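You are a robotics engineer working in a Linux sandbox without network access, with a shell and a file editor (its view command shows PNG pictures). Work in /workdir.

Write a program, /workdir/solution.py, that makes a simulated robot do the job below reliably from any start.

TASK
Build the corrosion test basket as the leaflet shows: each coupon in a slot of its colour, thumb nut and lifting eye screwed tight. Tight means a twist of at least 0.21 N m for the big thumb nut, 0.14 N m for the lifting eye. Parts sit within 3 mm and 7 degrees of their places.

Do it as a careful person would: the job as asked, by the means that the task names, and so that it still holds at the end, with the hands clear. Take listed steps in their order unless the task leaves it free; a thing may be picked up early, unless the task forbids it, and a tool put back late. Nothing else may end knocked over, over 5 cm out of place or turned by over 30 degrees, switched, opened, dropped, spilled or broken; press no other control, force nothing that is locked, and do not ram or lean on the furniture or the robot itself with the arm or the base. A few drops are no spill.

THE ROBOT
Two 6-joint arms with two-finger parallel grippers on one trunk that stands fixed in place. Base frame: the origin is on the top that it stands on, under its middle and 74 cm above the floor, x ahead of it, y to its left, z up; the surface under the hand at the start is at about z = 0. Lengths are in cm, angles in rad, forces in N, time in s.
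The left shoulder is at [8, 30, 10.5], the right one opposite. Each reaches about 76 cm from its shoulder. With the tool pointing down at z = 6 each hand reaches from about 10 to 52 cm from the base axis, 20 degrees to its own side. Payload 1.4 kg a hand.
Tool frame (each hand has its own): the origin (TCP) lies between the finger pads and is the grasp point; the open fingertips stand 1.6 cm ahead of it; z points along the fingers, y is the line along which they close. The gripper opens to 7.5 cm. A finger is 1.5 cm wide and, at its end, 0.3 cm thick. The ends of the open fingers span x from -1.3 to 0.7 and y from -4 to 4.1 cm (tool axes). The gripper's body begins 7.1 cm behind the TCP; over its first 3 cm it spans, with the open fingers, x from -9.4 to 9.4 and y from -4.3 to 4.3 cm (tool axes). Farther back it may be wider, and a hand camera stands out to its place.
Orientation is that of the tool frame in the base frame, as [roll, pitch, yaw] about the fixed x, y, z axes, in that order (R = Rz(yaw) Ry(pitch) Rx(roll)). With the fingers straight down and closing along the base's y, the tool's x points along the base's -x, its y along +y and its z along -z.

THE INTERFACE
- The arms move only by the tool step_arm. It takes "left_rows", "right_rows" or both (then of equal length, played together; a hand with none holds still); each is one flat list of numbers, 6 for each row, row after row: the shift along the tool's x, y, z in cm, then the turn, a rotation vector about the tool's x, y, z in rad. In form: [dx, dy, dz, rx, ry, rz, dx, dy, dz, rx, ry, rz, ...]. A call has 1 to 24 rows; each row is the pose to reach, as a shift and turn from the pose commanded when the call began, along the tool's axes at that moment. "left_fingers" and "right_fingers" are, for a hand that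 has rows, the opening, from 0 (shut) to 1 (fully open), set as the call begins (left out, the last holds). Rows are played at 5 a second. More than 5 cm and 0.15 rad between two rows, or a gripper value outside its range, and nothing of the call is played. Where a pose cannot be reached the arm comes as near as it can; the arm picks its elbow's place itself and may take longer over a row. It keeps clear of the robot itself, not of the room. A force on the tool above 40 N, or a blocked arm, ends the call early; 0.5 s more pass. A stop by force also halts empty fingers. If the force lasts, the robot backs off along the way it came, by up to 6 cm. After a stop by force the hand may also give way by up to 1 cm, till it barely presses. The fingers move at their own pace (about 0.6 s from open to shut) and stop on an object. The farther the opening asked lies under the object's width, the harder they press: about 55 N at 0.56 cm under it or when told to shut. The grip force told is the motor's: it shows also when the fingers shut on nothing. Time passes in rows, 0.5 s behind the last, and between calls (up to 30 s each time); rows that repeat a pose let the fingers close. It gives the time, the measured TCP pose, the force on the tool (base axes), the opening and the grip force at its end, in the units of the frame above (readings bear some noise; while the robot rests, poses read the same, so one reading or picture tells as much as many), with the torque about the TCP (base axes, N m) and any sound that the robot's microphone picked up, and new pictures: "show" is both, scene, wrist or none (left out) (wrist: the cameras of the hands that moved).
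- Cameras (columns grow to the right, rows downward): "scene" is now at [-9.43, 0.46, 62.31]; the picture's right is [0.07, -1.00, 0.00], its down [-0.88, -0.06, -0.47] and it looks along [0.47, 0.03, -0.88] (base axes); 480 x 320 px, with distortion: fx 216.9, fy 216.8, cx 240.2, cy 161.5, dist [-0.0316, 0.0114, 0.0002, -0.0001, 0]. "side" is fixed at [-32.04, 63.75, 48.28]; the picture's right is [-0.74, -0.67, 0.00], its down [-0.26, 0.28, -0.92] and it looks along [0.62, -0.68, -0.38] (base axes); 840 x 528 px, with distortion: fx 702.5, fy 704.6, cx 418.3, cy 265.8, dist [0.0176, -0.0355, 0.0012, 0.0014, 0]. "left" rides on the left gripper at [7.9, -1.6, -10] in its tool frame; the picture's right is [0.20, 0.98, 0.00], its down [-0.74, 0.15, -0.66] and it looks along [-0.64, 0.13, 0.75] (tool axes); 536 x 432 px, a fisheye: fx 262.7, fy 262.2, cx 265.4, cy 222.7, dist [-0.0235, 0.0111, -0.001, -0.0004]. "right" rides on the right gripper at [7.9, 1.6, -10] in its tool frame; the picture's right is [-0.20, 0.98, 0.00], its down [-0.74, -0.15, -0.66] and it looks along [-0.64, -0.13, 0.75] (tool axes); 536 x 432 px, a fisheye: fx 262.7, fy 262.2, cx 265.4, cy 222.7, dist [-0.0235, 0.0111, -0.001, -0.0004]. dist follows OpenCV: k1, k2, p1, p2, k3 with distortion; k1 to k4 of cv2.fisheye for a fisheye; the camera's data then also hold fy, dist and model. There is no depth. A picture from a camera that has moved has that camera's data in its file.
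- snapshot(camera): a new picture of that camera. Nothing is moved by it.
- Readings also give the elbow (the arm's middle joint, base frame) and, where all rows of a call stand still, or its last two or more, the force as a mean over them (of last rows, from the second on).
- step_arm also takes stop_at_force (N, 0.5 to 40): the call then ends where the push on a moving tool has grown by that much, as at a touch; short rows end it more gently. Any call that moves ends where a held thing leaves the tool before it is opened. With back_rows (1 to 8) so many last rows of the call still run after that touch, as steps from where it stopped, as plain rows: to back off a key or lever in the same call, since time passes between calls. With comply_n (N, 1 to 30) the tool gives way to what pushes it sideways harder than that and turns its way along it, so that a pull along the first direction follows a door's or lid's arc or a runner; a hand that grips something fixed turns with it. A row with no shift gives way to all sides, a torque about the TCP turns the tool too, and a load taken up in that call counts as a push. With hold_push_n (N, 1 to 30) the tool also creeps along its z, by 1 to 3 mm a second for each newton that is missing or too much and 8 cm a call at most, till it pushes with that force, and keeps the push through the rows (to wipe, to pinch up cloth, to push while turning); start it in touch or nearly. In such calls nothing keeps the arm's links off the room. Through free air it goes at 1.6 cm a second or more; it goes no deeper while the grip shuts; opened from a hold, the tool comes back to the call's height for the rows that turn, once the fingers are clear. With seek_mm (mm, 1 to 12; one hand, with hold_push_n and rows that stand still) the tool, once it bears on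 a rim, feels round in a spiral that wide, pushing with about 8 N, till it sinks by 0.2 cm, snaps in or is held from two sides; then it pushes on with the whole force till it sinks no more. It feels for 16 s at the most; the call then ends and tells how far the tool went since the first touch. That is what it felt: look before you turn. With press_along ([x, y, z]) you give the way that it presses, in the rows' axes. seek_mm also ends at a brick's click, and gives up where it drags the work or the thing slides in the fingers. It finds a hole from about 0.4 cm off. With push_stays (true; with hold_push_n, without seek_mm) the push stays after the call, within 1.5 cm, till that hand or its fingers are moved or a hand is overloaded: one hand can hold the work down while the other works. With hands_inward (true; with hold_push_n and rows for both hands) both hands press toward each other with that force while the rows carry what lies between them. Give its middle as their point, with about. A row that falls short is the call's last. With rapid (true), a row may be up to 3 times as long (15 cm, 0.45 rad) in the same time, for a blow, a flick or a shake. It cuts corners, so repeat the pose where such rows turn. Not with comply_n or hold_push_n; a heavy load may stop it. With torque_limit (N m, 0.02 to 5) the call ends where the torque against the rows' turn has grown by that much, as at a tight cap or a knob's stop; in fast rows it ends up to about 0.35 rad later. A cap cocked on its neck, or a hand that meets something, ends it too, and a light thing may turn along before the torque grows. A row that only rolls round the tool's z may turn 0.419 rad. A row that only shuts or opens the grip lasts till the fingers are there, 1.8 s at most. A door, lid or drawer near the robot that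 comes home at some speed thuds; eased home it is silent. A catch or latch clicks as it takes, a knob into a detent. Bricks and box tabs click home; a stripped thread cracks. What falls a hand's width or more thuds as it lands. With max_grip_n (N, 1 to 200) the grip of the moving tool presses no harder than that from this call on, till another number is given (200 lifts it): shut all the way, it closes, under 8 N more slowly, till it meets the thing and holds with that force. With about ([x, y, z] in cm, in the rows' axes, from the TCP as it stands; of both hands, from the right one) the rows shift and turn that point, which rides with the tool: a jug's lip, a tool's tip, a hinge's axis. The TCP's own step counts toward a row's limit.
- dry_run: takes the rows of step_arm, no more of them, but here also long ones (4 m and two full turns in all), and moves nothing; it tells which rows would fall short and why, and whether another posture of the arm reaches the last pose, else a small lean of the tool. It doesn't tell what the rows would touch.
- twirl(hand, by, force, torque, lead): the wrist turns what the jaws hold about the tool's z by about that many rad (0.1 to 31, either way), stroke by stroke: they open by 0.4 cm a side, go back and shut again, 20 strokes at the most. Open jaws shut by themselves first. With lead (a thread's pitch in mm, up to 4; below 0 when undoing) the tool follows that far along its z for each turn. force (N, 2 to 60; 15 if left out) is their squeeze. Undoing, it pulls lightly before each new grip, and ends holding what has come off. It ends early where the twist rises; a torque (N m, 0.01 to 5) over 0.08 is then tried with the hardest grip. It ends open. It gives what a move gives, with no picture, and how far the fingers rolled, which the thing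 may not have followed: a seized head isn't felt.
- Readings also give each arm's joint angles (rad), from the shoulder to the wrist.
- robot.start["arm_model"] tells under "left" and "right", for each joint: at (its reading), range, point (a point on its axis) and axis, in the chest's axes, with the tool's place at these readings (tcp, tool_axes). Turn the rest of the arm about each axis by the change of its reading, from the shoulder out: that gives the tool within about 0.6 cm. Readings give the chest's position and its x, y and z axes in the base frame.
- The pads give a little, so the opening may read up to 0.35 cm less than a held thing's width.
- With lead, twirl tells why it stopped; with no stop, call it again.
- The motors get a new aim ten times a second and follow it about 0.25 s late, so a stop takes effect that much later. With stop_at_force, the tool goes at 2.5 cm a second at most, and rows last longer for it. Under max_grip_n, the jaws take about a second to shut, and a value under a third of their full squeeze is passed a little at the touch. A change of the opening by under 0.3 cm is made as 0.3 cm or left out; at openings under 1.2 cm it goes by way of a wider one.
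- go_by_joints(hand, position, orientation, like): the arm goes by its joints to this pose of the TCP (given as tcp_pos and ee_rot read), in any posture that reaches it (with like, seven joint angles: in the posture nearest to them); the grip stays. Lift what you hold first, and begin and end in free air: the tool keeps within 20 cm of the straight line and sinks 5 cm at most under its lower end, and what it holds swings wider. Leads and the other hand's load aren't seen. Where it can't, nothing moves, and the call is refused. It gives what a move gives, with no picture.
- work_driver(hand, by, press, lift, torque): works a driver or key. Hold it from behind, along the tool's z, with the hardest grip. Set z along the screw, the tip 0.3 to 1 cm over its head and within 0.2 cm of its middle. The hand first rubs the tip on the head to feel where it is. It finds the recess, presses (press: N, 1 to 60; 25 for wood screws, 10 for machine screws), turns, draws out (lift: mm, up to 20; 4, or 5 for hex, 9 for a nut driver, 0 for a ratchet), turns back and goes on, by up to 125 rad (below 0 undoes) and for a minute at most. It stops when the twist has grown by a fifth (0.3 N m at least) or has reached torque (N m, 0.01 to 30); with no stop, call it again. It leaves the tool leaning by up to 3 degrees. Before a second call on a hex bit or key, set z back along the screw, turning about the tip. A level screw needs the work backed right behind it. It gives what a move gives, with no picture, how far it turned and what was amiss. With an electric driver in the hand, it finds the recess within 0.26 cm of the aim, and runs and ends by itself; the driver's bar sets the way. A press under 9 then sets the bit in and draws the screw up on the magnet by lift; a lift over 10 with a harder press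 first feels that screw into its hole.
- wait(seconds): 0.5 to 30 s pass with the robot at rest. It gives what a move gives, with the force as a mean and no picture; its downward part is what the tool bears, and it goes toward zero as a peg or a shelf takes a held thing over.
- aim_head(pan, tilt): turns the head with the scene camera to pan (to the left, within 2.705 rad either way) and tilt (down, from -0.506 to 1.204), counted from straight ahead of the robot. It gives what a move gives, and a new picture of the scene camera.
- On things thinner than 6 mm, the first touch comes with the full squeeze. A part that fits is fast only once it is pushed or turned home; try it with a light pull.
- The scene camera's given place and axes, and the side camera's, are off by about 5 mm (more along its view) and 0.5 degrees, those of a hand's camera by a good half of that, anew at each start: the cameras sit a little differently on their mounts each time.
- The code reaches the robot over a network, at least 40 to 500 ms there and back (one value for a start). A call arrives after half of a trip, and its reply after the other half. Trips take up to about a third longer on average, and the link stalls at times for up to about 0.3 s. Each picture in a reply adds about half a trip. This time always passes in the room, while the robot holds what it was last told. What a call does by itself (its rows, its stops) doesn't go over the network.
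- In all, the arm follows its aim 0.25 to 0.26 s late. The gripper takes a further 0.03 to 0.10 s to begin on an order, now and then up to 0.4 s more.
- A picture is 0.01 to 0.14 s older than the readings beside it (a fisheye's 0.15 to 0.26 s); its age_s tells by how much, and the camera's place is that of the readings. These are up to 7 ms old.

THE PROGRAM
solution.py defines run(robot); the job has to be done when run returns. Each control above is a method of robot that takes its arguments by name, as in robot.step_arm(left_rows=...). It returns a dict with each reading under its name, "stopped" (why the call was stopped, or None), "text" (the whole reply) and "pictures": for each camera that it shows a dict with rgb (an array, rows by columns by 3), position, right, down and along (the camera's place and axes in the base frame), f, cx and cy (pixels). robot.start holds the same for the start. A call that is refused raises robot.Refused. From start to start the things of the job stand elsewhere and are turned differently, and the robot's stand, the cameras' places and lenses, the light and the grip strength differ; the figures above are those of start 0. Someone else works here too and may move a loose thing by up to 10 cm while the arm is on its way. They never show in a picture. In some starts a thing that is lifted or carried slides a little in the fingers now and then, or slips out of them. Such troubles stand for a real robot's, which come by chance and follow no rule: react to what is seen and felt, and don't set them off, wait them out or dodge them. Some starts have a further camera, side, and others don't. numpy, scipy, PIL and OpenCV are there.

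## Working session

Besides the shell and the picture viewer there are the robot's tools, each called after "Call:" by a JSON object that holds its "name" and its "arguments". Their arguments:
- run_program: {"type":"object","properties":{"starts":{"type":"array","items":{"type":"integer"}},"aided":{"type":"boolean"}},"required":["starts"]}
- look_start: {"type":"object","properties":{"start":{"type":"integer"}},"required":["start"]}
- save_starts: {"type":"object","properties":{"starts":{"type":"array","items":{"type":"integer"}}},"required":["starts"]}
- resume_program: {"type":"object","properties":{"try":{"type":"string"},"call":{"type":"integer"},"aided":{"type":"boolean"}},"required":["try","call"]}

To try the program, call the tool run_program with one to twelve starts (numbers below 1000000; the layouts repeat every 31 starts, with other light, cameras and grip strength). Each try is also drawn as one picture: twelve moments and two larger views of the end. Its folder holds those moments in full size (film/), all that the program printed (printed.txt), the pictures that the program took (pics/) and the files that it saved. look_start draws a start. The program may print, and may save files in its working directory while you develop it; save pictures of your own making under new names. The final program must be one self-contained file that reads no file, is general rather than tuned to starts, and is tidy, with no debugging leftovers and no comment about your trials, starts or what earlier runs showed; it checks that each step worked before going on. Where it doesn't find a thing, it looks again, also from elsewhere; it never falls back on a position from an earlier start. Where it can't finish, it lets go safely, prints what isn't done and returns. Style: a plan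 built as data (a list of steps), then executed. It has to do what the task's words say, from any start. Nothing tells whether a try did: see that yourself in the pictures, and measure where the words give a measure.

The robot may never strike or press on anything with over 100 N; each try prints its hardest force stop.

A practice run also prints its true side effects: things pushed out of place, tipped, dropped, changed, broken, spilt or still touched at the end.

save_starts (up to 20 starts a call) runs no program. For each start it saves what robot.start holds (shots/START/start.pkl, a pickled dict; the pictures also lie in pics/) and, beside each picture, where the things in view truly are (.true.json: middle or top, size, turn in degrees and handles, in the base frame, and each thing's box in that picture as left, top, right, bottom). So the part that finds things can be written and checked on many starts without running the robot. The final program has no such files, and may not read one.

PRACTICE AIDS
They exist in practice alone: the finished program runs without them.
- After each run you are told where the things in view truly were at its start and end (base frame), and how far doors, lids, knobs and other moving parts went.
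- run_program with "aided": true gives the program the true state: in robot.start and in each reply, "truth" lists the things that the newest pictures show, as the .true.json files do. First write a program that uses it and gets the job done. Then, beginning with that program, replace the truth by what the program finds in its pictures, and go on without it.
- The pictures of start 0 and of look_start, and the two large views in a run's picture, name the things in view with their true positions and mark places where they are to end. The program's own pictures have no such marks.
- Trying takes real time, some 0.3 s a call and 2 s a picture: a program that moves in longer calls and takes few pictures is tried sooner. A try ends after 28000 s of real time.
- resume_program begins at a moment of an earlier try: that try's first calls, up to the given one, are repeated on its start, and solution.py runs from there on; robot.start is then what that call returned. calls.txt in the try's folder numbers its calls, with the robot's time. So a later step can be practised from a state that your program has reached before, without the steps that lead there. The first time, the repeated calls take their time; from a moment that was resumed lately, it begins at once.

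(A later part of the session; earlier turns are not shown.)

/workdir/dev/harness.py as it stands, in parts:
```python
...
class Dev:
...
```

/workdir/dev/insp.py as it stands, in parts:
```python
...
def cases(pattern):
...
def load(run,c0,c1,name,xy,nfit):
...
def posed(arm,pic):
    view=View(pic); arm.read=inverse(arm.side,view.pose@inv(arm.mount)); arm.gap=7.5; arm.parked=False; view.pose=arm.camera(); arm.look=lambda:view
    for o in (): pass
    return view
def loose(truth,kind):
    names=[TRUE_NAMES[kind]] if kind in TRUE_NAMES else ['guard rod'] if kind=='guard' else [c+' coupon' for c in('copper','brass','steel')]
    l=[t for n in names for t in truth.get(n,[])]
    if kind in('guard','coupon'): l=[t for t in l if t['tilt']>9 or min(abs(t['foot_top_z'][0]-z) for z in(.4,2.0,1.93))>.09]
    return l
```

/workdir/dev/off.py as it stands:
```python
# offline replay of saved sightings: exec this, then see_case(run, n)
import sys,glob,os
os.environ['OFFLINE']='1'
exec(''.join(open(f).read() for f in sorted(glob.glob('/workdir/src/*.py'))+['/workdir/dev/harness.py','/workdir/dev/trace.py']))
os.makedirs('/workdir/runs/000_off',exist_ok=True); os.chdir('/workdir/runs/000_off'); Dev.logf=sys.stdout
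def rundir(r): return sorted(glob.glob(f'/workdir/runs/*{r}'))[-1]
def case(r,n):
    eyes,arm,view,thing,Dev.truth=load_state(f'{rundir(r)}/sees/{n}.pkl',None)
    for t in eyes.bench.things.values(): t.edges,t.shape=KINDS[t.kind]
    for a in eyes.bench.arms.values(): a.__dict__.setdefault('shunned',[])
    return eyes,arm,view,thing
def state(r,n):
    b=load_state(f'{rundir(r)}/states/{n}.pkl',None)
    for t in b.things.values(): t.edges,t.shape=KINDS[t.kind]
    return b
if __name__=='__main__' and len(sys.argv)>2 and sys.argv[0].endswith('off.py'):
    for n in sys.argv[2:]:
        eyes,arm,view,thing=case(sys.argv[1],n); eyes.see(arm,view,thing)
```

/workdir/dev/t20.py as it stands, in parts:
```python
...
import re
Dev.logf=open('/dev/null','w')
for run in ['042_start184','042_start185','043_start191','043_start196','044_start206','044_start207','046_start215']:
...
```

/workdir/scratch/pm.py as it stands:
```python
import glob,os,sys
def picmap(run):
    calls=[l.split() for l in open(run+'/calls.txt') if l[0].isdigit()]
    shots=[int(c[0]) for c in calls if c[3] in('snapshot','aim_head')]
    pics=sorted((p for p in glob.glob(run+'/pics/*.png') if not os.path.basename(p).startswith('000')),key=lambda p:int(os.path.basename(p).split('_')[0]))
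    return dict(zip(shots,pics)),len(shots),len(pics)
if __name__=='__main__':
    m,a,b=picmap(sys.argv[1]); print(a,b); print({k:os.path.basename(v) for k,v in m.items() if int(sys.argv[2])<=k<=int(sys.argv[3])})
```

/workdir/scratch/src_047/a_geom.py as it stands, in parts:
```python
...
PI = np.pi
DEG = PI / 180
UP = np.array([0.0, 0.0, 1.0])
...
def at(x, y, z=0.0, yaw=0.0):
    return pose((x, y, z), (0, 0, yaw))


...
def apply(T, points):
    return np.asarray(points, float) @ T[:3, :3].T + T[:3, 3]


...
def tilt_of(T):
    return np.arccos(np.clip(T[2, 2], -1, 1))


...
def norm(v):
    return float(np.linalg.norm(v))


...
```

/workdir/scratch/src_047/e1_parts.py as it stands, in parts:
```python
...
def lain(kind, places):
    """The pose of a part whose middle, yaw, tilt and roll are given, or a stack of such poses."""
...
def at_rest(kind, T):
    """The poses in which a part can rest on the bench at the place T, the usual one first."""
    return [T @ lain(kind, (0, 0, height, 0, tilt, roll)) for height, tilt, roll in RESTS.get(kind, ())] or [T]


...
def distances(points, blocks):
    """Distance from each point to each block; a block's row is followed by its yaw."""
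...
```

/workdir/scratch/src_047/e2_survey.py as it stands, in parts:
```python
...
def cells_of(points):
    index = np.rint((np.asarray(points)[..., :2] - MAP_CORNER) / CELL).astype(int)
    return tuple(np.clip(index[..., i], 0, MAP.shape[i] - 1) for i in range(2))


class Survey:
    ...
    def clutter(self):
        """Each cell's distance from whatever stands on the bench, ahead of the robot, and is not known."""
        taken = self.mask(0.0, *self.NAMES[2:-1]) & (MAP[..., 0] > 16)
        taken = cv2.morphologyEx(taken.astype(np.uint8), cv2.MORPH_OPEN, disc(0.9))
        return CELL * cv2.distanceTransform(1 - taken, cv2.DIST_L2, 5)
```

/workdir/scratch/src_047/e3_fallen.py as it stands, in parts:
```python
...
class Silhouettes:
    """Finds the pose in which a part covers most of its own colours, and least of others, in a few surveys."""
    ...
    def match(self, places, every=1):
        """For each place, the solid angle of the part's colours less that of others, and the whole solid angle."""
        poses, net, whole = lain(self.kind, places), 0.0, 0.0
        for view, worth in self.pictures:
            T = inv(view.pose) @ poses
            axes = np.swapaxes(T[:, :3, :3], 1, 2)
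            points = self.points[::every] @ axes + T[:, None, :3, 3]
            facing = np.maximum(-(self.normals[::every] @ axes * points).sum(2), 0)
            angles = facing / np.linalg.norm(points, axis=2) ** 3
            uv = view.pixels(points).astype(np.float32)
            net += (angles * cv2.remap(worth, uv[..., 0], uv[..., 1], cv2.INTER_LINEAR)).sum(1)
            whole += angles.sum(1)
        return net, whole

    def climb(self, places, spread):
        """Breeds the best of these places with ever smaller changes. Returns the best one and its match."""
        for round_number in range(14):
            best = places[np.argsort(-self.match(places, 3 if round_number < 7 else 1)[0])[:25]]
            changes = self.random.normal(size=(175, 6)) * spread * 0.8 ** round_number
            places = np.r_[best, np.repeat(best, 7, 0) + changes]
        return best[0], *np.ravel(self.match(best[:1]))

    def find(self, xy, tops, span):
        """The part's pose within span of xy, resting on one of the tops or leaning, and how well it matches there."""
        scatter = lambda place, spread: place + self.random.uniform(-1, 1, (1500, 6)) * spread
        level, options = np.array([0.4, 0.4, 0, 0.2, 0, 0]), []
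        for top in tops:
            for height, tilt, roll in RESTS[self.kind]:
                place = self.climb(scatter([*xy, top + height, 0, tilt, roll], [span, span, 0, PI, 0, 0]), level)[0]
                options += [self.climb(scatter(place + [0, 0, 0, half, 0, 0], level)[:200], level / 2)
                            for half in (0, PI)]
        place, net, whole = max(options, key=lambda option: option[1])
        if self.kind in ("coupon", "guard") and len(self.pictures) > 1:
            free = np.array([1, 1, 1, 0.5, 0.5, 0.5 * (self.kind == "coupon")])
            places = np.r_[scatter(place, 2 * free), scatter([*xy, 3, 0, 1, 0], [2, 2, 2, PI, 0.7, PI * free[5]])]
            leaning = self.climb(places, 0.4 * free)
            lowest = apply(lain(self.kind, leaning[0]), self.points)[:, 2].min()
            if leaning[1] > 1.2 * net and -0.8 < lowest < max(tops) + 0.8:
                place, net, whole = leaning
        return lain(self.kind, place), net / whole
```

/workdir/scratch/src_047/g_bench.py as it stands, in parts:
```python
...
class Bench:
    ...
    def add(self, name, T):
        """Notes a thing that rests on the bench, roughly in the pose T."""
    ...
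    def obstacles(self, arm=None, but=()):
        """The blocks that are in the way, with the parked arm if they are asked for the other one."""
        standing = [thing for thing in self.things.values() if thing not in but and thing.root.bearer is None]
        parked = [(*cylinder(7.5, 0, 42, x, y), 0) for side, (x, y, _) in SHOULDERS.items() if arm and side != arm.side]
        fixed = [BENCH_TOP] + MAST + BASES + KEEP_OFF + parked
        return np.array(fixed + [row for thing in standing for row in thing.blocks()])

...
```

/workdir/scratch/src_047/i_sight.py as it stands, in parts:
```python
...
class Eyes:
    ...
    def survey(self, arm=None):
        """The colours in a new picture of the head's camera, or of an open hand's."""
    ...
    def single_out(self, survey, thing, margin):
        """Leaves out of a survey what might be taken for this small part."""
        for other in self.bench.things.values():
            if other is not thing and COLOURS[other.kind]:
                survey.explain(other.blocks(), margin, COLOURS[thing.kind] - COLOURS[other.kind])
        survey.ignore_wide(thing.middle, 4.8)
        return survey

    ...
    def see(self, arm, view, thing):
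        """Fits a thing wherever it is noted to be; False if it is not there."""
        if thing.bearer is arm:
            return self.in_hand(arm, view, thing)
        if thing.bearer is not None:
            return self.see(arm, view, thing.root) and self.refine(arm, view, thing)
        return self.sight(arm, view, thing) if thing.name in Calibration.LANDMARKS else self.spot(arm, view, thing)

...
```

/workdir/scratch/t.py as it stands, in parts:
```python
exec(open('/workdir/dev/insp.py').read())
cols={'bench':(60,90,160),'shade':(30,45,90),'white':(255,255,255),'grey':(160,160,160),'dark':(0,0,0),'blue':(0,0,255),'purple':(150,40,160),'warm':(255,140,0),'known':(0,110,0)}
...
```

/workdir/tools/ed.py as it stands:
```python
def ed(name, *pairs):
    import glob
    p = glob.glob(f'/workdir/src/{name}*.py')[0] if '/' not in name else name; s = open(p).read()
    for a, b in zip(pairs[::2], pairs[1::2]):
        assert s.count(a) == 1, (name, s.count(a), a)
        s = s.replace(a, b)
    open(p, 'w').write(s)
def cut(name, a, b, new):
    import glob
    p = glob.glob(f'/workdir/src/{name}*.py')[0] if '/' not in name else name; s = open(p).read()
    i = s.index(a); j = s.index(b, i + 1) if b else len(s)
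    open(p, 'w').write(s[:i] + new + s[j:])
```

View /workdir/scratch/m.png

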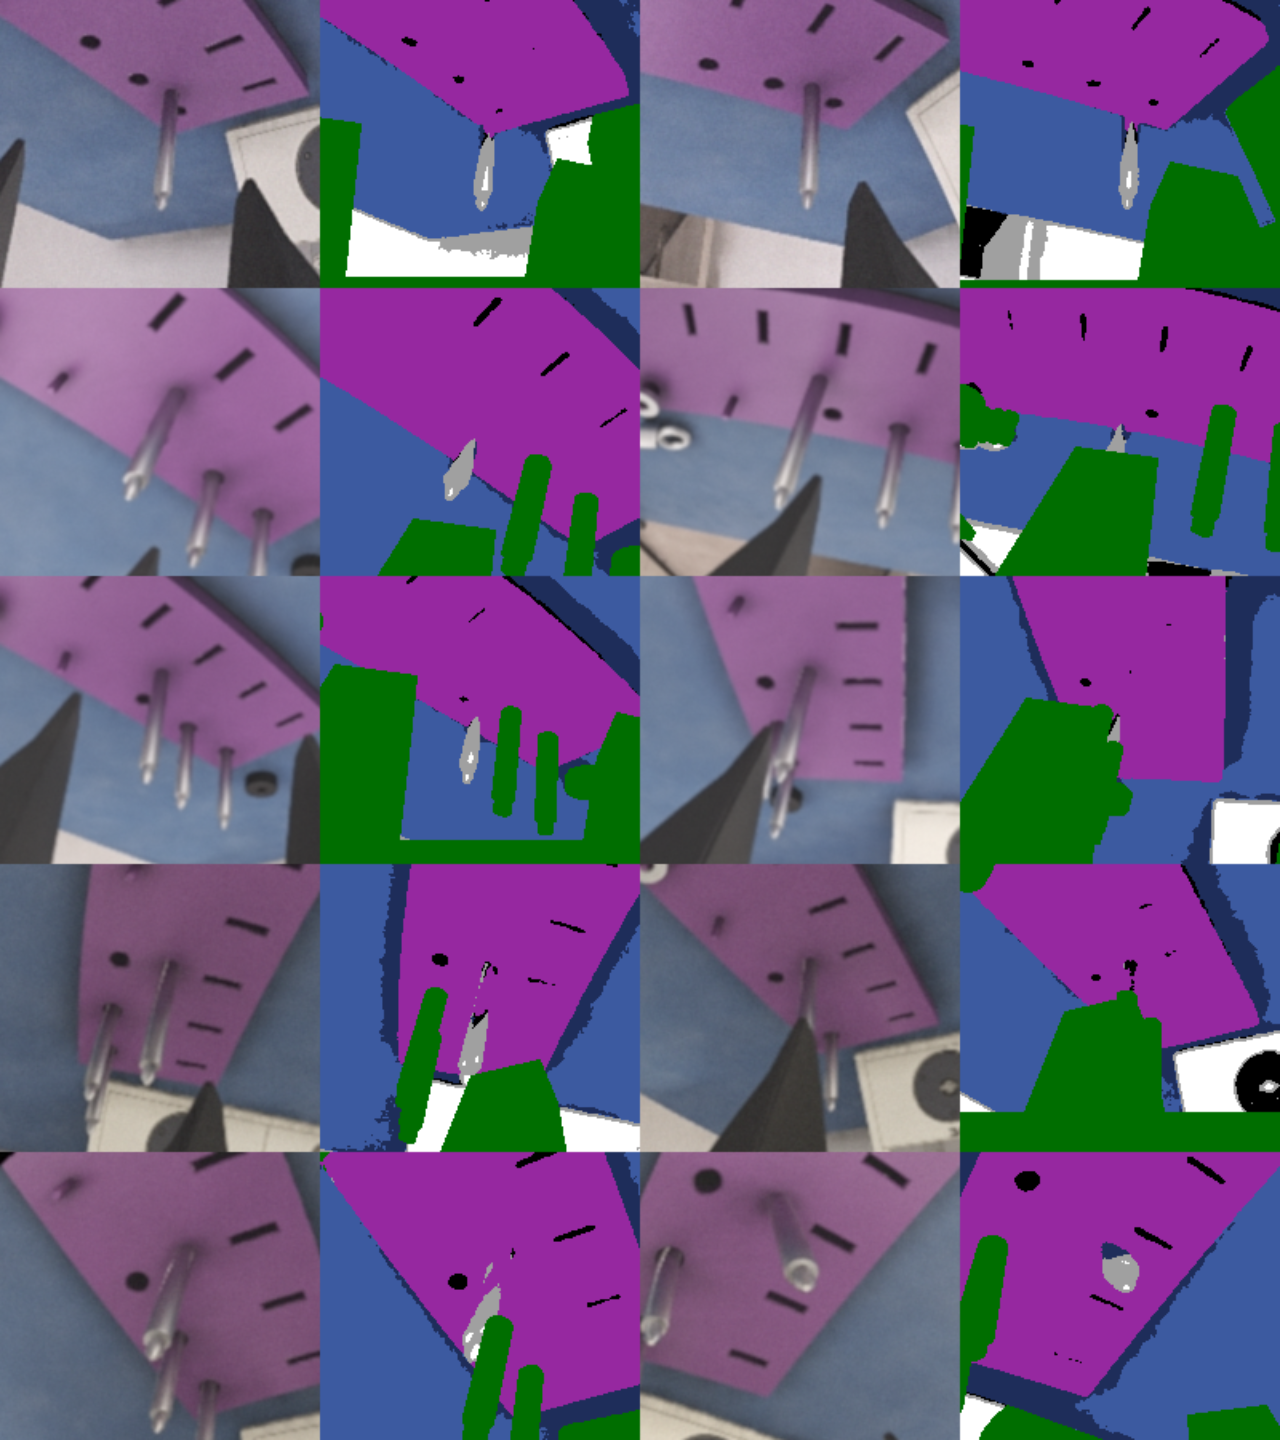

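```bash
cd /workdir; PYTHONPATH=tools python3 - <<'E'
from ed import *
ed('e3_', '''        """For each place, the solid angle of the part's colours less that of others, and the whole solid angle."""
        poses, net, whole = lain(self.kind, places), 0.0, 0.0
''', '''        """For each place, the solid angle of the part's colours less that of others, and the whole solid angle.

        The lower half of an upright guard rod does not count: it mirrors what the rod stands on."""
        poses, net, whole = lain(self.kind, places), 0.0, 0.0
        counts = (poses[:, 2, 2, None] < 0.99) | (self.points[::every, 2] > 4.0) | (self.kind != "guard")
''', "angles = facing / np", "angles = counts * facing / np",
'''                place = self.climb(scatter([*xy, top + height, 0, tilt, roll], [span, span, 0, PI, 0, 0]), level)[0]
''','''                spread = [span + height * (not tilt)] * 2 + [0, PI, 0, 0]
                place = self.climb(scatter([*xy, top + height, 0, tilt, roll], spread), level)[0]
''',
'''            if leaning[1] > 1.2 * net''','''            self.dbg = (place, net, whole), leaning, lowest
            if leaning[1] > 1.2 * net''')
E
cat > scratch/t2.py <<'E'
exec(open('/workdir/dev/insp.py').read())
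Dev.logf=open('/dev/null','w')
kind=sys.argv[1]; done={}
for run,c0,c1,name,xy,nfit,t in cases('04[1-8]_*'):
    if not name.startswith(kind): continue
    key=(run,name,round(xy[0]/1.5),round(xy[1]/1.5))
    if key in done: continue
    done[key]=1
    eyes,thing,shots,truth=load(run,c0,c1,name,xy,nfit)
    l=[u for u in loose(truth,thing.kind) if norm(np.array(u['centre'][:2])-xy)<11]
    if not l and len(sys.argv)<3: continue
    bench=eyes.bench
    flat = np.array([row for row in bench.obstacles(but=[thing]) if max(row[3:5]) > 5 and 0.5 < row[6] < 4])
    tops = [0.0, *flat[distances(np.r_[xy, 1.0], flat) < 4, 6]]
    bench.add(name,at_rest(thing.kind,at(*xy,max(tops)))[0])
    S=[]
    for arm,pic in shots:
        v=posed(arm,pic); S.append(eyes.single_out(eyes.survey(arm),thing,.25))
    sil=Silhouettes(thing.kind,S); T,m=sil.find(xy,tops,4.0)
    d=lambda o:f'{o[0][:3]} tilt {o[0][4]/DEG:.0f} roll {o[0][5]/DEG:.0f} net {o[1]*1000:.1f} m {o[1]/o[2]:.2f}'
    print(run[-7:],c0,xy,'TRUE',[(u['centre'],u['tilt']) for u in l],'clut',round(float(bench.clutter[cells_of(apply(T,3.5*UP))]),1))
    if hasattr(sil,'dbg'): print('    level',d(sil.dbg[0]),'| lean',d(sil.dbg[1]),f'low {sil.dbg[2]:.1f}')
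    if m>.3:
        bench.add(name,T); ok=eyes.see(arm,v,thing); print('    see',ok,thing.middle,f'{tilt_of(thing.pose)/DEG:.0f}')
E
(python3 scratch/t2.py guard all > scratch/g.txt 2>&1 &  python3 scratch/t2.py coupon > scratch/c.txt 2>&1; wait); cat scratch/g.txt scratch/c.txt | cut -c1-200
```

```text
tart199 261 [48.35 25.47] TRUE [] clut 1.8
    level [51.82 19.32  1.3 ] tilt 90 roll 0 net 11.2 m 0.44 | lean [52.26 22.05  5.27] tilt 151 roll 0 net 13.9 m 0.45 low 1.6
    see True [51.72 19.13  1.25] 90
tart222 344 [43.67  1.69] TRUE [([43.3, 0.5, 0.5], 90)] clut 10.4
    level [43.53  0.91  0.5 ] tilt 90 roll 0 net 21.5 m 0.83 | lean [43.54  0.94  0.66] tilt 89 roll 0 net 22.0 m 0.84 low 0.1
    see True [43.33  1.01  0.23] 90
tart236 494 [13.42 -3.75] TRUE [] clut 42.7
    level [7.02 2.59 7.35] tilt 0 roll 0 net 3.6 m 0.18 | lean [ 5.97  2.64 11.97] tilt -19 roll 0 net 11.4 m 0.22 low 8.0
tart236 499 [ 41.29 -11.6 ] TRUE [([45.0, -12.8, 5.9], 0)] clut 7.7
    level [ 45.48 -12.64   5.91] tilt 0 roll 0 net 10.0 m 0.73 | lean [ 45.52 -12.65   5.61] tilt -2 roll 0 net 10.9 m 0.81 low 1.5
    see True [ 45.34 -12.31   5.86] 0
tart236 514 [54.02  4.95] TRUE [] clut 3.6
    level [47.97 -3.01  4.05] tilt 0 roll 0 net 10.1 m 0.37 | lean [47.43 -3.    7.43] tilt 25 roll 0 net 20.5 m 0.35 low 3.7
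    see False [47.97 -3.01  4.05] 0
tart236 520 [12.36 22.77] TRUE [] clut 15.7
    level [15.12 27.89  4.05] tilt 0 roll 0 net 11.9 m 0.91 | lean [15.09 27.9   6.03] tilt -25 roll 0 net 20.1 m 0.78 low 2.2
    see False [15.12 27.89  4.05] 0
tart236 527 [23.31 39.01] TRUE [] clut 2.4
    level [23.46 39.76  4.05] tilt 0 roll 0 net 15.0 m 0.88 | lean [23.52 40.45  7.04] tilt -22 roll 0 net 30.8 m 0.89 low 3.1
    see True [24.34 42.31  4.03] 0
tart236 553 [24.56 41.98] TRUE [] clut 0.0
    level [26.2  42.92  0.5 ] tilt 90 roll 0 net 8.0 m 0.36 | lean [25.89 41.06  1.79] tilt 102 roll 0 net 8.9 m 0.34 low 0.7
    see False [26.2  42.92  0.5 ] 90
tart236 576 [26.4  43.05] TRUE [] clut 3.6
    level [23.25 38.37  4.05] tilt 0 roll 0 net 12.7 m 0.57 | lean [23.13 36.33  6.77] tilt 36 roll 0 net 29.8 m 0.77 low 3.3
    see True [24.62 41.93  4.02] 0
tart236 601 [26.05 46.26] TRUE [] clut 6.0
    level [19.13 37.16  4.05] tilt 0 roll 0 net 12.8 m 0.37 | lean [19.27 34.93  5.69] tilt 17 roll 0 net 20.9 m 0.24 low 1.7
    see False [19.13 37.16  4.05] 0
tart236 621 [29.53 47.53] TRUE [] clut 0.0
    level [26.46 42.77  0.5 ] tilt 90 roll 0 net 8.1 m 0.25 | lean [25.51 40.43  1.77] tilt 92 roll 0 net 13.1 m 0.32 low 1.2
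tart236 630 [53.87  5.88] TRUE [] clut 3.6
    level [47.93  9.57  4.05] tilt 0 roll 0 net 8.8 m 0.31 | lean [45.07  7.56  6.19] tilt 4 roll 0 net 13.0 m 0.29 low 2.1
    see False [47.93  9.57  4.05] 0
tart236 636 [28.78 39.75] TRUE [] clut 0.0
    level [26.36 42.74  0.5 ] tilt 90 roll 0 net 10.7 m 0.52 | lean [26.61 40.25  2.33] tilt 112 roll 0 net 10.9 m 0.43 low 0.6
    see True [26.23 41.79  0.42] 90
tart238 283 [ 27.64 -43.73] TRUE [([26.6, -44.3, 0.5], 90)] clut 7.3
    level [ 25.92 -44.82   0.5 ] tilt 90 roll 0 net 19.3 m 0.72 | lean [ 25.94 -44.57   0.76] tilt 97 roll 0 net 19.9 m 0.73 low -0.1
    see True [ 25.62 -44.92   0.24] 90
tart241 487 [ 39.63 -28.54] TRUE [([39.0, -29.5, 0.5], 90)] clut 15.6
    level [ 38.13 -30.13   0.5 ] tilt 90 roll 0 net 24.2 m 0.86 | lean [ 37.99 -30.09   0.66] tilt 90 roll 0 net 24.4 m 0.85 low 0.2
    see True [ 38.18 -30.43   0.23] 90
tart242 579 [31.33  4.53] TRUE [([34.0, 3.4, 0.5], 90)] clut 18.4
    level [33.5   2.65  0.5 ] tilt 90 roll 0 net 17.4 m 0.81 | lean [33.49  2.69  0.55] tilt 87 roll 0 net 17.4 m 0.83 low -0.1
    see True [33.43  2.54  0.37] 90
tart243 340 [33.68 12.59] TRUE [] clut 25.6
    level [27.51 12.77  5.55] tilt 0 roll 0 net 1.1 m 0.07 | lean [27.16 12.67  7.59] tilt 8 roll 0 net 1.1 m 0.05 low 3.5
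tart243 345 [42.36 -0.69] TRUE [([36.0, -0.7, 5.9], 0)] clut 18.5
    level [35.97 -1.26  5.81] tilt 0 roll 0 net 5.7 m 0.30 | lean [35.98 -1.94  5.62] tilt 8 roll 0 net 6.2 m 0.36 low 1.6
tart243 349 [34.82 65.18] TRUE [] clut 0.0
    level [26.9  64.46  0.5 ] tilt 90 roll 0 net 10.1 m 0.53 | lean [29.45 59.72  1.57] tilt 79 roll 0 net 16.6 m 0.58 low 0.4
    see False [29.45 59.72  1.57] 79
tart243 357 [34.05  3.71] TRUE [([36.0, -0.7, 5.9], 0)] clut 18.5
    level [36.04 -1.24  5.81] tilt 0 roll 0 net 5.1 m 0.36 | lean [35.93 -0.96  6.11] tilt 3 roll 0 net 5.2 m 0.36 low 2.1
    see True [36.02 -0.98  5.83] 0
tart243 367 [42.89  9.2 ] TRUE [] clut 6.4
    level [47.68  2.46  4.05] tilt 0 roll 0 net 3.5 m 0.24 | lean [45.39  3.26  5.8 ] tilt 63 roll 0 net 6.9 m 0.30 low 3.6
tart243 371 [53.77  6.18] TRUE [] clut 2.4
    level [53.88 13.09  0.5 ] tilt 90 roll 0 net 6.4 m 0.29 | lean [51.07 14.03  3.26] tilt 132 roll 0 net 13.3 m 0.48 low 0.4
    see False [51.07 14.03  3.26] 132
tart243 403 [33.93 12.4 ] TRUE [] clut 27.2
    level [26.01 10.69  5.55] tilt 0 roll 0 net 1.0 m 0.06 | lean [27.02 12.44  6.28] tilt -43 roll 0 net 1.3 m 0.03 low 3.0
tart243 426 [35.24 65.36] TRUE [] clut 0.0
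    level [26.91 66.26  0.5 ] tilt 90 roll 0 net 9.1 m 0.52 | lean [29.75 61.76  1.49] tilt 78 roll 0 net 14.7 m 0.56 low 0.2
    see False [29.75 61.76  1.49] 78
tart243 456 [23.45 65.3 ] TRUE [] clut 0.0
    level [26.37 59.67  0.5 ] tilt 90 roll 0 net 22.3 m 0.96 | lean [22.43 58.47  1.46] tilt 85 roll 0 net 31.8 m 0.98 low 0.7
    see True [22.19 59.79  1.42] 95
tart243 482 [35.34 65.2 ] TRUE [] clut 0.0
    level [27.04 64.26  0.5 ] tilt 90 roll 0 net 10.0 m 0.52 | lean [29.51 60.64  1.45] tilt 78 roll 0 net 15.5 m 0.56 low 0.2
    see True [27.58 61.87  1.55] 78
tart243 501 [31.3  59.14] TRUE [] clut 0.0
    level [26.32 66.54  4.05] tilt 0 roll 0 net 1.8 m 0.22 | lean [26.12 65.58  7.64] tilt -29 roll 0 net 3.5 m 0.19 low 3.9
tart243 510 [42.5   8.72] TRUE [] clut 4.4
    level [48.91  9.82  4.05] tilt 0 roll 0 net 6.7 m 0.54 | lean [47.86  9.98  8.29] tilt 19 roll 0 net 14.8 m 0.53 low 4.4
    see False [48.91  9.82  4.05] 0
tart243 532 [29.03 49.46] TRUE [] clut 3.7
    level [21.2  43.28  4.05] tilt 0 roll 0 net 11.5 m 0.43 | lean [20.94 41.29  4.85] tilt 24 roll 0 net 25.2 m 0.43 low 1.0
    see False [21.2  43.28  4.05] 0
tart244 270 [ 27.1  -11.39] TRUE [([26.4, -12.8, 2.3], 90)] clut 27.2
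    level [ 26.77 -12.92   2.26] tilt 90 roll 0 net 23.3 m 0.87 | lean [ 26.73 -12.91   2.37] tilt 92 roll 0 net 23.5 m 0.88 low 1.8
    see True [ 26.5  -13.     2.28] 90
tart245 299 [34.09 -5.59] TRUE [([36.8, -13.2, 5.9], 0)] clut 7.6
    level [44.21 -3.33  5.82] tilt 0 roll 0 net 9.7 m 0.99 | lean [42.4  -4.33  7.7 ] tilt -74 roll 0 net 18.5 m 0.83 low 6.1
    see False [44.21 -3.33  5.82] 0
tart245 306 [45.3  -8.55] TRUE [([36.8, -13.2, 5.9], 0)] clut 2.6
    level [ 49.58 -16.17   5.82] tilt 0 roll 0 net 8.3 m 0.57 | lean [ 50.58 -16.37   8.78] tilt -34 roll 0 net 16.2 m 0.52 low 5.2
    see False [ 49.58 -16.17   5.82] 0
tart245 316 [ 55.13 -15.18] TRUE [] clut 3.2
    level [ 59.96 -21.09   4.05] tilt 0 roll 0 net 3.8 m 0.24 | lean [ 60.24 -20.97   3.87] tilt -7 roll 0 net 3.9 m 0.25 low -0.2
tart245 322 [ 3.68 16.02] TRUE [] clut 36.9
    level [-1.7  13.07  4.05] tilt 0 roll 0 net 2.6 m 0.17 | lean [-2.01 13.27  2.9 ] tilt 1 roll 0 net 4.1 m 0.30 low -1.2
tart245 335 [52.02 14.35] TRUE [] clut 0.8
    level [53.63  6.43  0.5 ] tilt 90 roll 0 net 5.8 m 0.26 | lean [50.47  8.31  3.05] tilt 102 roll 0 net 6.6 m 0.20 low 1.9
tart245 339 [ 46.  -22.4] TRUE [] clut 8.2
    level [ 44.23 -18.49   4.05] tilt 0 roll 0 net 5.0 m 0.28 | lean [ 43.32 -19.35   5.77] tilt 49 roll 0 net 7.5 m 0.42 low 2.9
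tart245 357 [ 44.09 -26.56] TRUE [] clut 7.6
    level [ 49.55 -38.36   4.05] tilt 0 roll 0 net 2.9 m 0.33 | lean [ 51.36 -37.82   6.45] tilt 77 roll 0 net 7.6 m 0.43 low 5.1
    see False [ 49.55 -38.36   4.05] 0
tart245 366 [30.51 43.22] TRUE [] clut 0.0
    level [29.98 46.13  0.5 ] tilt 90 roll 0 net 7.0 m 0.58 | lean [28.96 43.91  3.43] tilt 44 roll 0 net 10.4 m 0.41 low 0.3
    see True [28.68 43.58  3.4 ] 136
tart245 387 [30.48 44.56] TRUE [] clut 9.6
    level [26.39 35.17  4.05] tilt 0 roll 0 net 12.6 m 0.31 | lean [27.77 31.51  3.97] tilt 7 roll 0 net 26.5 m 0.46 low -0.1
    see False [27.77 31.51  3.97] 7
tart245 397 [53.84  7.58] TRUE [] clut 4.4
    level [47.72 14.24  4.05] tilt 0 roll 0 net 9.5 m 0.39 | lean [45.13 11.6   7.92] tilt -30 roll 0 net 18.5 m 0.26 low 4.2
    see False [47.72 14.24  4.05] 0
tart245 401 [45.53 -8.22] TRUE [([36.8, -13.2, 5.9], 0)] clut 2.6
    level [ 49.68 -16.02   5.85] tilt 0 roll 0 net 8.4 m 0.57 | lean [ 49.23 -15.07   8.61] tilt 38 roll 0 net 17.3 m 0.50 low 5.2
    see False [ 49.68 -16.02   5.85] 0
tart245 445 [ 54.17 -15.28] TRUE [] clut 2.8
    level [ 60.74 -20.83   4.05] tilt 0 roll 0 net 5.8 m 0.36 | lean [ 61.22 -22.72   7.58] tilt 56 roll 0 net 8.3 m 0.28 low 5.0
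    see False [ 60.74 -20.83   4.05] 0
tart245 464 [ 63.7  -15.86] TRUE [] clut 3.4
    level [ 67.08 -22.29   4.05] tilt 0 roll 0 net 3.3 m 0.21 | lean [ 68.44 -21.07   3.05] tilt 2 roll 0 net 3.7 m 0.27 low -1.0
tart245 475 [ 47.16 -24.2 ] TRUE [] clut 1.1
    level [ 56.58 -18.1    4.05] tilt 0 roll 0 net 2.8 m 0.30 | lean [ 56.3  -18.56   6.39] tilt -52 roll 0 net 6.7 m 0.34 low 3.6
    see False [ 56.58 -18.1    4.05] 0
tart245 482 [51.99 13.76] TRUE [] clut 1.1
    level [54.17  5.2   0.5 ] tilt 90 roll 0 net 5.8 m 0.23 | lean [50.35  6.02  3.06] tilt 110 roll 0 net 6.1 m 0.18 low 1.5
tart245 491 [ 67.73 -25.77] TRUE [] clut 13.6
    level [ 66.05 -32.95   4.05] tilt 0 roll 0 net 6.7 m 0.37 | lean [ 64.09 -32.91   4.95] tilt -7 roll 0 net 7.7 m 0.35 low 0.9
    see False [ 66.05 -32.95   4.05] 0
tart245 498 [54.43 -4.74] TRUE [] clut 2.4
    level [49.49 -0.09  4.05] tilt 0 roll 0 net 6.1 m 0.27 | lean [46.96 -1.98  6.88] tilt -58 roll 0 net 13.6 m 0.22 low 4.4
tart245 504 [13.16 26.47] TRUE [] clut 9.8
    level [13.71 34.52  0.5 ] tilt 90 roll 0 net 12.9 m 0.84 | lean [14.95 36.33  2.18] tilt 56 roll 0 net 16.1 m 0.98 low -0.4
    see False [14.95 36.33  2.18] 56
tart245 516 [17.74 27.84] TRUE [] clut 19.7
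    level [22.89 21.74  4.05] tilt 0 roll 0 net 8.4 m 0.35 | lean [21.24 21.47  6.47] tilt 90 roll 0 net 27.9 m 0.58 low 6.0
    see False [22.89 21.74  4.05] 0
tart245 571 [ 58.8  -15.81] TRUE [] clut 2.2
    level [ 64.15 -20.69   4.05] tilt 0 roll 0 net 2.3 m 0.15 | lean [ 61.81 -22.18   5.17] tilt 8 roll 0 net 3.2 m 0.16 low 1.1
tart245 582 [51.75 14.58] TRUE [] clut 0.8
    level [53.58  6.61  0.5 ] tilt 90 roll 0 net 5.7 m 0.26 | lean [50.03  7.46  3.39] tilt 104 roll 0 net 6.0 m 0.18 low 2.2
tart245 586 [ 58.33 -37.27] TRUE [] clut 5.8
    level [ 52.67 -40.2    4.05] tilt 0 roll 0 net 10.9 m 0.55 | lean [ 52.65 -39.93   4.23] tilt 7 roll 0 net 11.3 m 0.55 low 0.2
    see False [ 52.67 -40.2    4.05] 0
tart245 598 [ 68.22 -26.28] TRUE [] clut 13.2
    level [ 66.12 -33.36   4.05] tilt 0 roll 0 net 7.0 m 0.37 | lean [ 66.63 -33.96   4.5 ] tilt 45 roll 0 net 10.1 m 0.44 low 1.4
    see False [ 66.12 -33.36   4.05] 0
tart215 197 [35.04 -0.56] TRUE [([35.0, -0.5, 1.0], 90)] clut 16.4
    level [36.07 -0.1   1.  ] tilt 90 roll 90 net 33.7 m 0.97 | lean [35.92 -0.3   1.34] tilt 92 roll 80 net 37.3 m 0.91 low 0.2
    see True [36.05 -0.23  1.03] 90
tart222 225 [45.14  4.21] TRUE [([44.5, 2.7, 1.0], 90)] clut 8.6
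    level [44.36  3.02  1.  ] tilt 90 roll 90 net 26.4 m 0.74 | lean [44.61  3.1   0.61] tilt 90 roll 93 net 27.4 m 0.85 low -0.4
    see True [44.41  2.98  0.9 ] 90
tart234 211 [38.29 -3.9 ] TRUE [([38.8, -4.7, 0.2], 90)] clut 13.9
    level [37.63 -5.47  0.15] tilt 90 roll 0 net 42.5 m 0.96 | lean [37.51 -5.48  0.36] tilt 91 roll 7 net 43.6 m 0.93 low 0.1
    see True [38.01 -5.58 -0.13] 90
tart235 230 [35.2  -5.73] TRUE [([34.8, -5.9, 0.2], 90)] clut 12.0
    level [36.04 -5.6   0.15] tilt 90 roll 0 net 34.5 m 0.98 | lean [35.81 -5.76  0.56] tilt 93 roll -4 net 35.8 m 0.94 low 0.2
    see True [36.46 -5.58 -0.24] 90
tart235 278 [36.8 -0.2] TRUE [([34.8, -5.9, 0.2], 90)] clut 12.0
    level [36.13 -5.56  0.15] tilt 90 roll 0 net 37.8 m 0.99 | lean [35.81 -5.37  1.02] tilt 96 roll 27 net 42.4 m 0.92 low 0.2
    see True [36.53 -5.6  -0.23] 90
tart236 155 [26.07 -9.11] TRUE [([23.7, -10.8, 3.0], 76)] clut 28.9
    level [ 24.16 -10.78   1.92] tilt 90 roll 0 net 31.2 m 0.75 | lean [ 24.22 -10.8    2.52] tilt 97 roll -3 net 33.9 m 0.80 low 2.0
    see True [ 24.17 -11.41   1.92] 90
tart237 264 [37.6  1.6] TRUE [([36.6, 2.5, 1.0], 90)] clut 13.6
    level [35.83  2.38  1.  ] tilt 90 roll 90 net 25.8 m 0.74 | lean [35.99  2.29  0.74] tilt 90 roll 93 net 26.6 m 0.83 low -0.3
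    see True [35.95  2.34  0.8 ] 90
tart239 125 [27.58 -4.19] TRUE [([24.7, -5.3, 4.7], 37)] clut 25.6
    level [23.69 -7.15  1.99] tilt 90 roll 0 net 17.3 m 0.42 | lean [23.87 -5.53  4.42] tilt 140 roll 24 net 26.7 m 0.47 low 1.5
    see False [23.87 -5.53  4.42] 140
tart239 136 [22.5  -1.73] TRUE [([24.7, -5.3, 4.7], 37)] clut 25.6
    level [22.79 -5.73  1.95] tilt 90 roll 0 net 9.2 m 0.28 | lean [23.81 -5.65  4.32] tilt 41 roll -6 net 17.5 m 0.49 low 1.6
    see False [23.81 -5.65  4.32] 41
tart239 195 [23.58 -5.33] TRUE [([24.7, -5.3, 4.7], 37)] clut 26.0
    level [23.02 -6.07  1.95] tilt 90 roll 0 net 14.5 m 0.34 | lean [23.61 -5.56  4.11] tilt 38 roll -13 net 23.2 m 0.45 low 1.2
    see False [23.61 -5.56  4.11] 38
tart239 287 [27.81 -4.08] TRUE [([24.7, -5.3, 4.7], 37)] clut 26.0
    level [24.59 -6.7   1.95] tilt 90 roll 0 net 16.1 m 0.38 | lean [23.72 -5.51  4.32] tilt 145 roll 39 net 25.9 m 0.46 low 1.1
    see False [23.72 -5.51  4.32] 145
tart239 334 [32.4 -3. ] TRUE [([24.7, -5.3, 4.7], 37)] clut 25.9
    level [24.74 -6.23  1.95] tilt 90 roll 0 net 20.2 m 0.39 | lean [23.51 -5.31  4.35] tilt 146 roll 18 net 32.2 m 0.57 low 1.2
    see False [23.51 -5.31  4.35] 146
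tart240 138 [29.85  6.04] TRUE [([29.4, 5.8, 1.0], 90)] clut 22.5
    level [29.39  6.04  1.  ] tilt 90 roll 90 net 30.5 m 0.98 | lean [29.42  6.01  1.01] tilt 95 roll 41 net 30.8 m 0.71 low 0.0
    see True [29.45  6.    0.94] 90
tart241 133 [ 19.52 -12.89] TRUE [([18.6, -13.2, 2.0], 90)] clut 31.6
    level [ 18.   -13.52   1.88] tilt 90 roll 0 net 47.5 m 0.95 | lean [ 18.02 -13.55   1.93] tilt 94 roll -4 net 47.8 m 0.92 low 1.5
    see False [ 18.   -13.52   1.88] 90
tart241 218 [ 16.17 -13.81] TRUE [([18.6, -13.2, 2.0], 90)] clut 31.6
    level [ 17.89 -13.46   1.95] tilt 90 roll 0 net 33.9 m 0.84 | lean [ 17.89 -13.47   2.01] tilt 91 roll 1 net 34.0 m 0.83 low 1.8
    see False [ 17.89 -13.46   1.95] 90
tart242 183 [24.64 -2.47] TRUE [([23.1, -3.2, 2.9], 75)] clut 30.9
    level [22.09 -3.75  1.88] tilt 90 roll 0 net 37.5 m 0.82 | lean [22.07 -3.85  2.5 ] tilt 99 roll -0 net 39.0 m 0.84 low 1.8
    see False [22.09 -3.75  1.88] 90
tart242 200 [16.98 -5.21] TRUE [([23.1, -3.2, 2.9], 75)] clut 31.4
    level [21.77 -4.31  3.45] tilt 90 roll 0 net 28.7 m 0.75 | lean [22.12 -4.37  2.99] tilt 104 roll 26 net 32.6 m 0.81 low 1.7
    see False [21.77 -4.31  3.45] 90
tart242 239 [22.92  0.95] TRUE [([23.1, -3.2, 2.9], 75)] clut 31.0
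    level [22.09 -3.81  2.5 ] tilt 90 roll 90 net 21.3 m 0.70 | lean [22.71 -3.82  2.49] tilt 69 roll 46 net 23.5 m 0.77 low 0.6
    see False [22.09 -3.81  2.5 ] 90
tart242 264 [20.86 -4.01] TRUE [([23.1, -3.2, 2.9], 75)] clut 30.3
    level [22.42 -2.98  1.95] tilt 90 roll 0 net 29.6 m 0.82 | lean [22.25 -3.39  2.31] tilt 102 roll 26 net 33.3 m 0.76 low 1.1
    see False [22.42 -2.98  1.95] 90
tart242 312 [22.91  0.6 ] TRUE [([23.1, -3.2, 2.9], 75)] clut 30.9
    level [21.98 -3.48  2.8 ] tilt 90 roll 90 net 22.0 m 0.68 | lean [21.93 -3.44  2.71] tilt 85 roll 56 net 23.7 m 0.62 low 1.6
    see True [19.26 -1.6   2.79] 90
tart243 183 [30.92  0.54] TRUE [([29.6, 0.4, 2.0], 90)] clut 24.3
    level [29.86  0.02  1.84] tilt 90 roll 0 net 38.1 m 0.81 | lean [29.93  0.04  1.72] tilt 90 roll -3 net 38.4 m 0.83 low 1.5
    see True [29.77 -0.17  2.11] 90
tart245 175 [32.33 -4.82] TRUE [([32.0, -4.2, 1.0], 90)] clut 19.2
    level [32.68 -4.15  1.  ] tilt 90 roll 90 net 26.3 m 0.80 | lean [32.69 -4.14  0.99] tilt 82 roll 90 net 26.8 m 0.83 low -0.5
    see True [32.38 -4.08  1.19] 90
```

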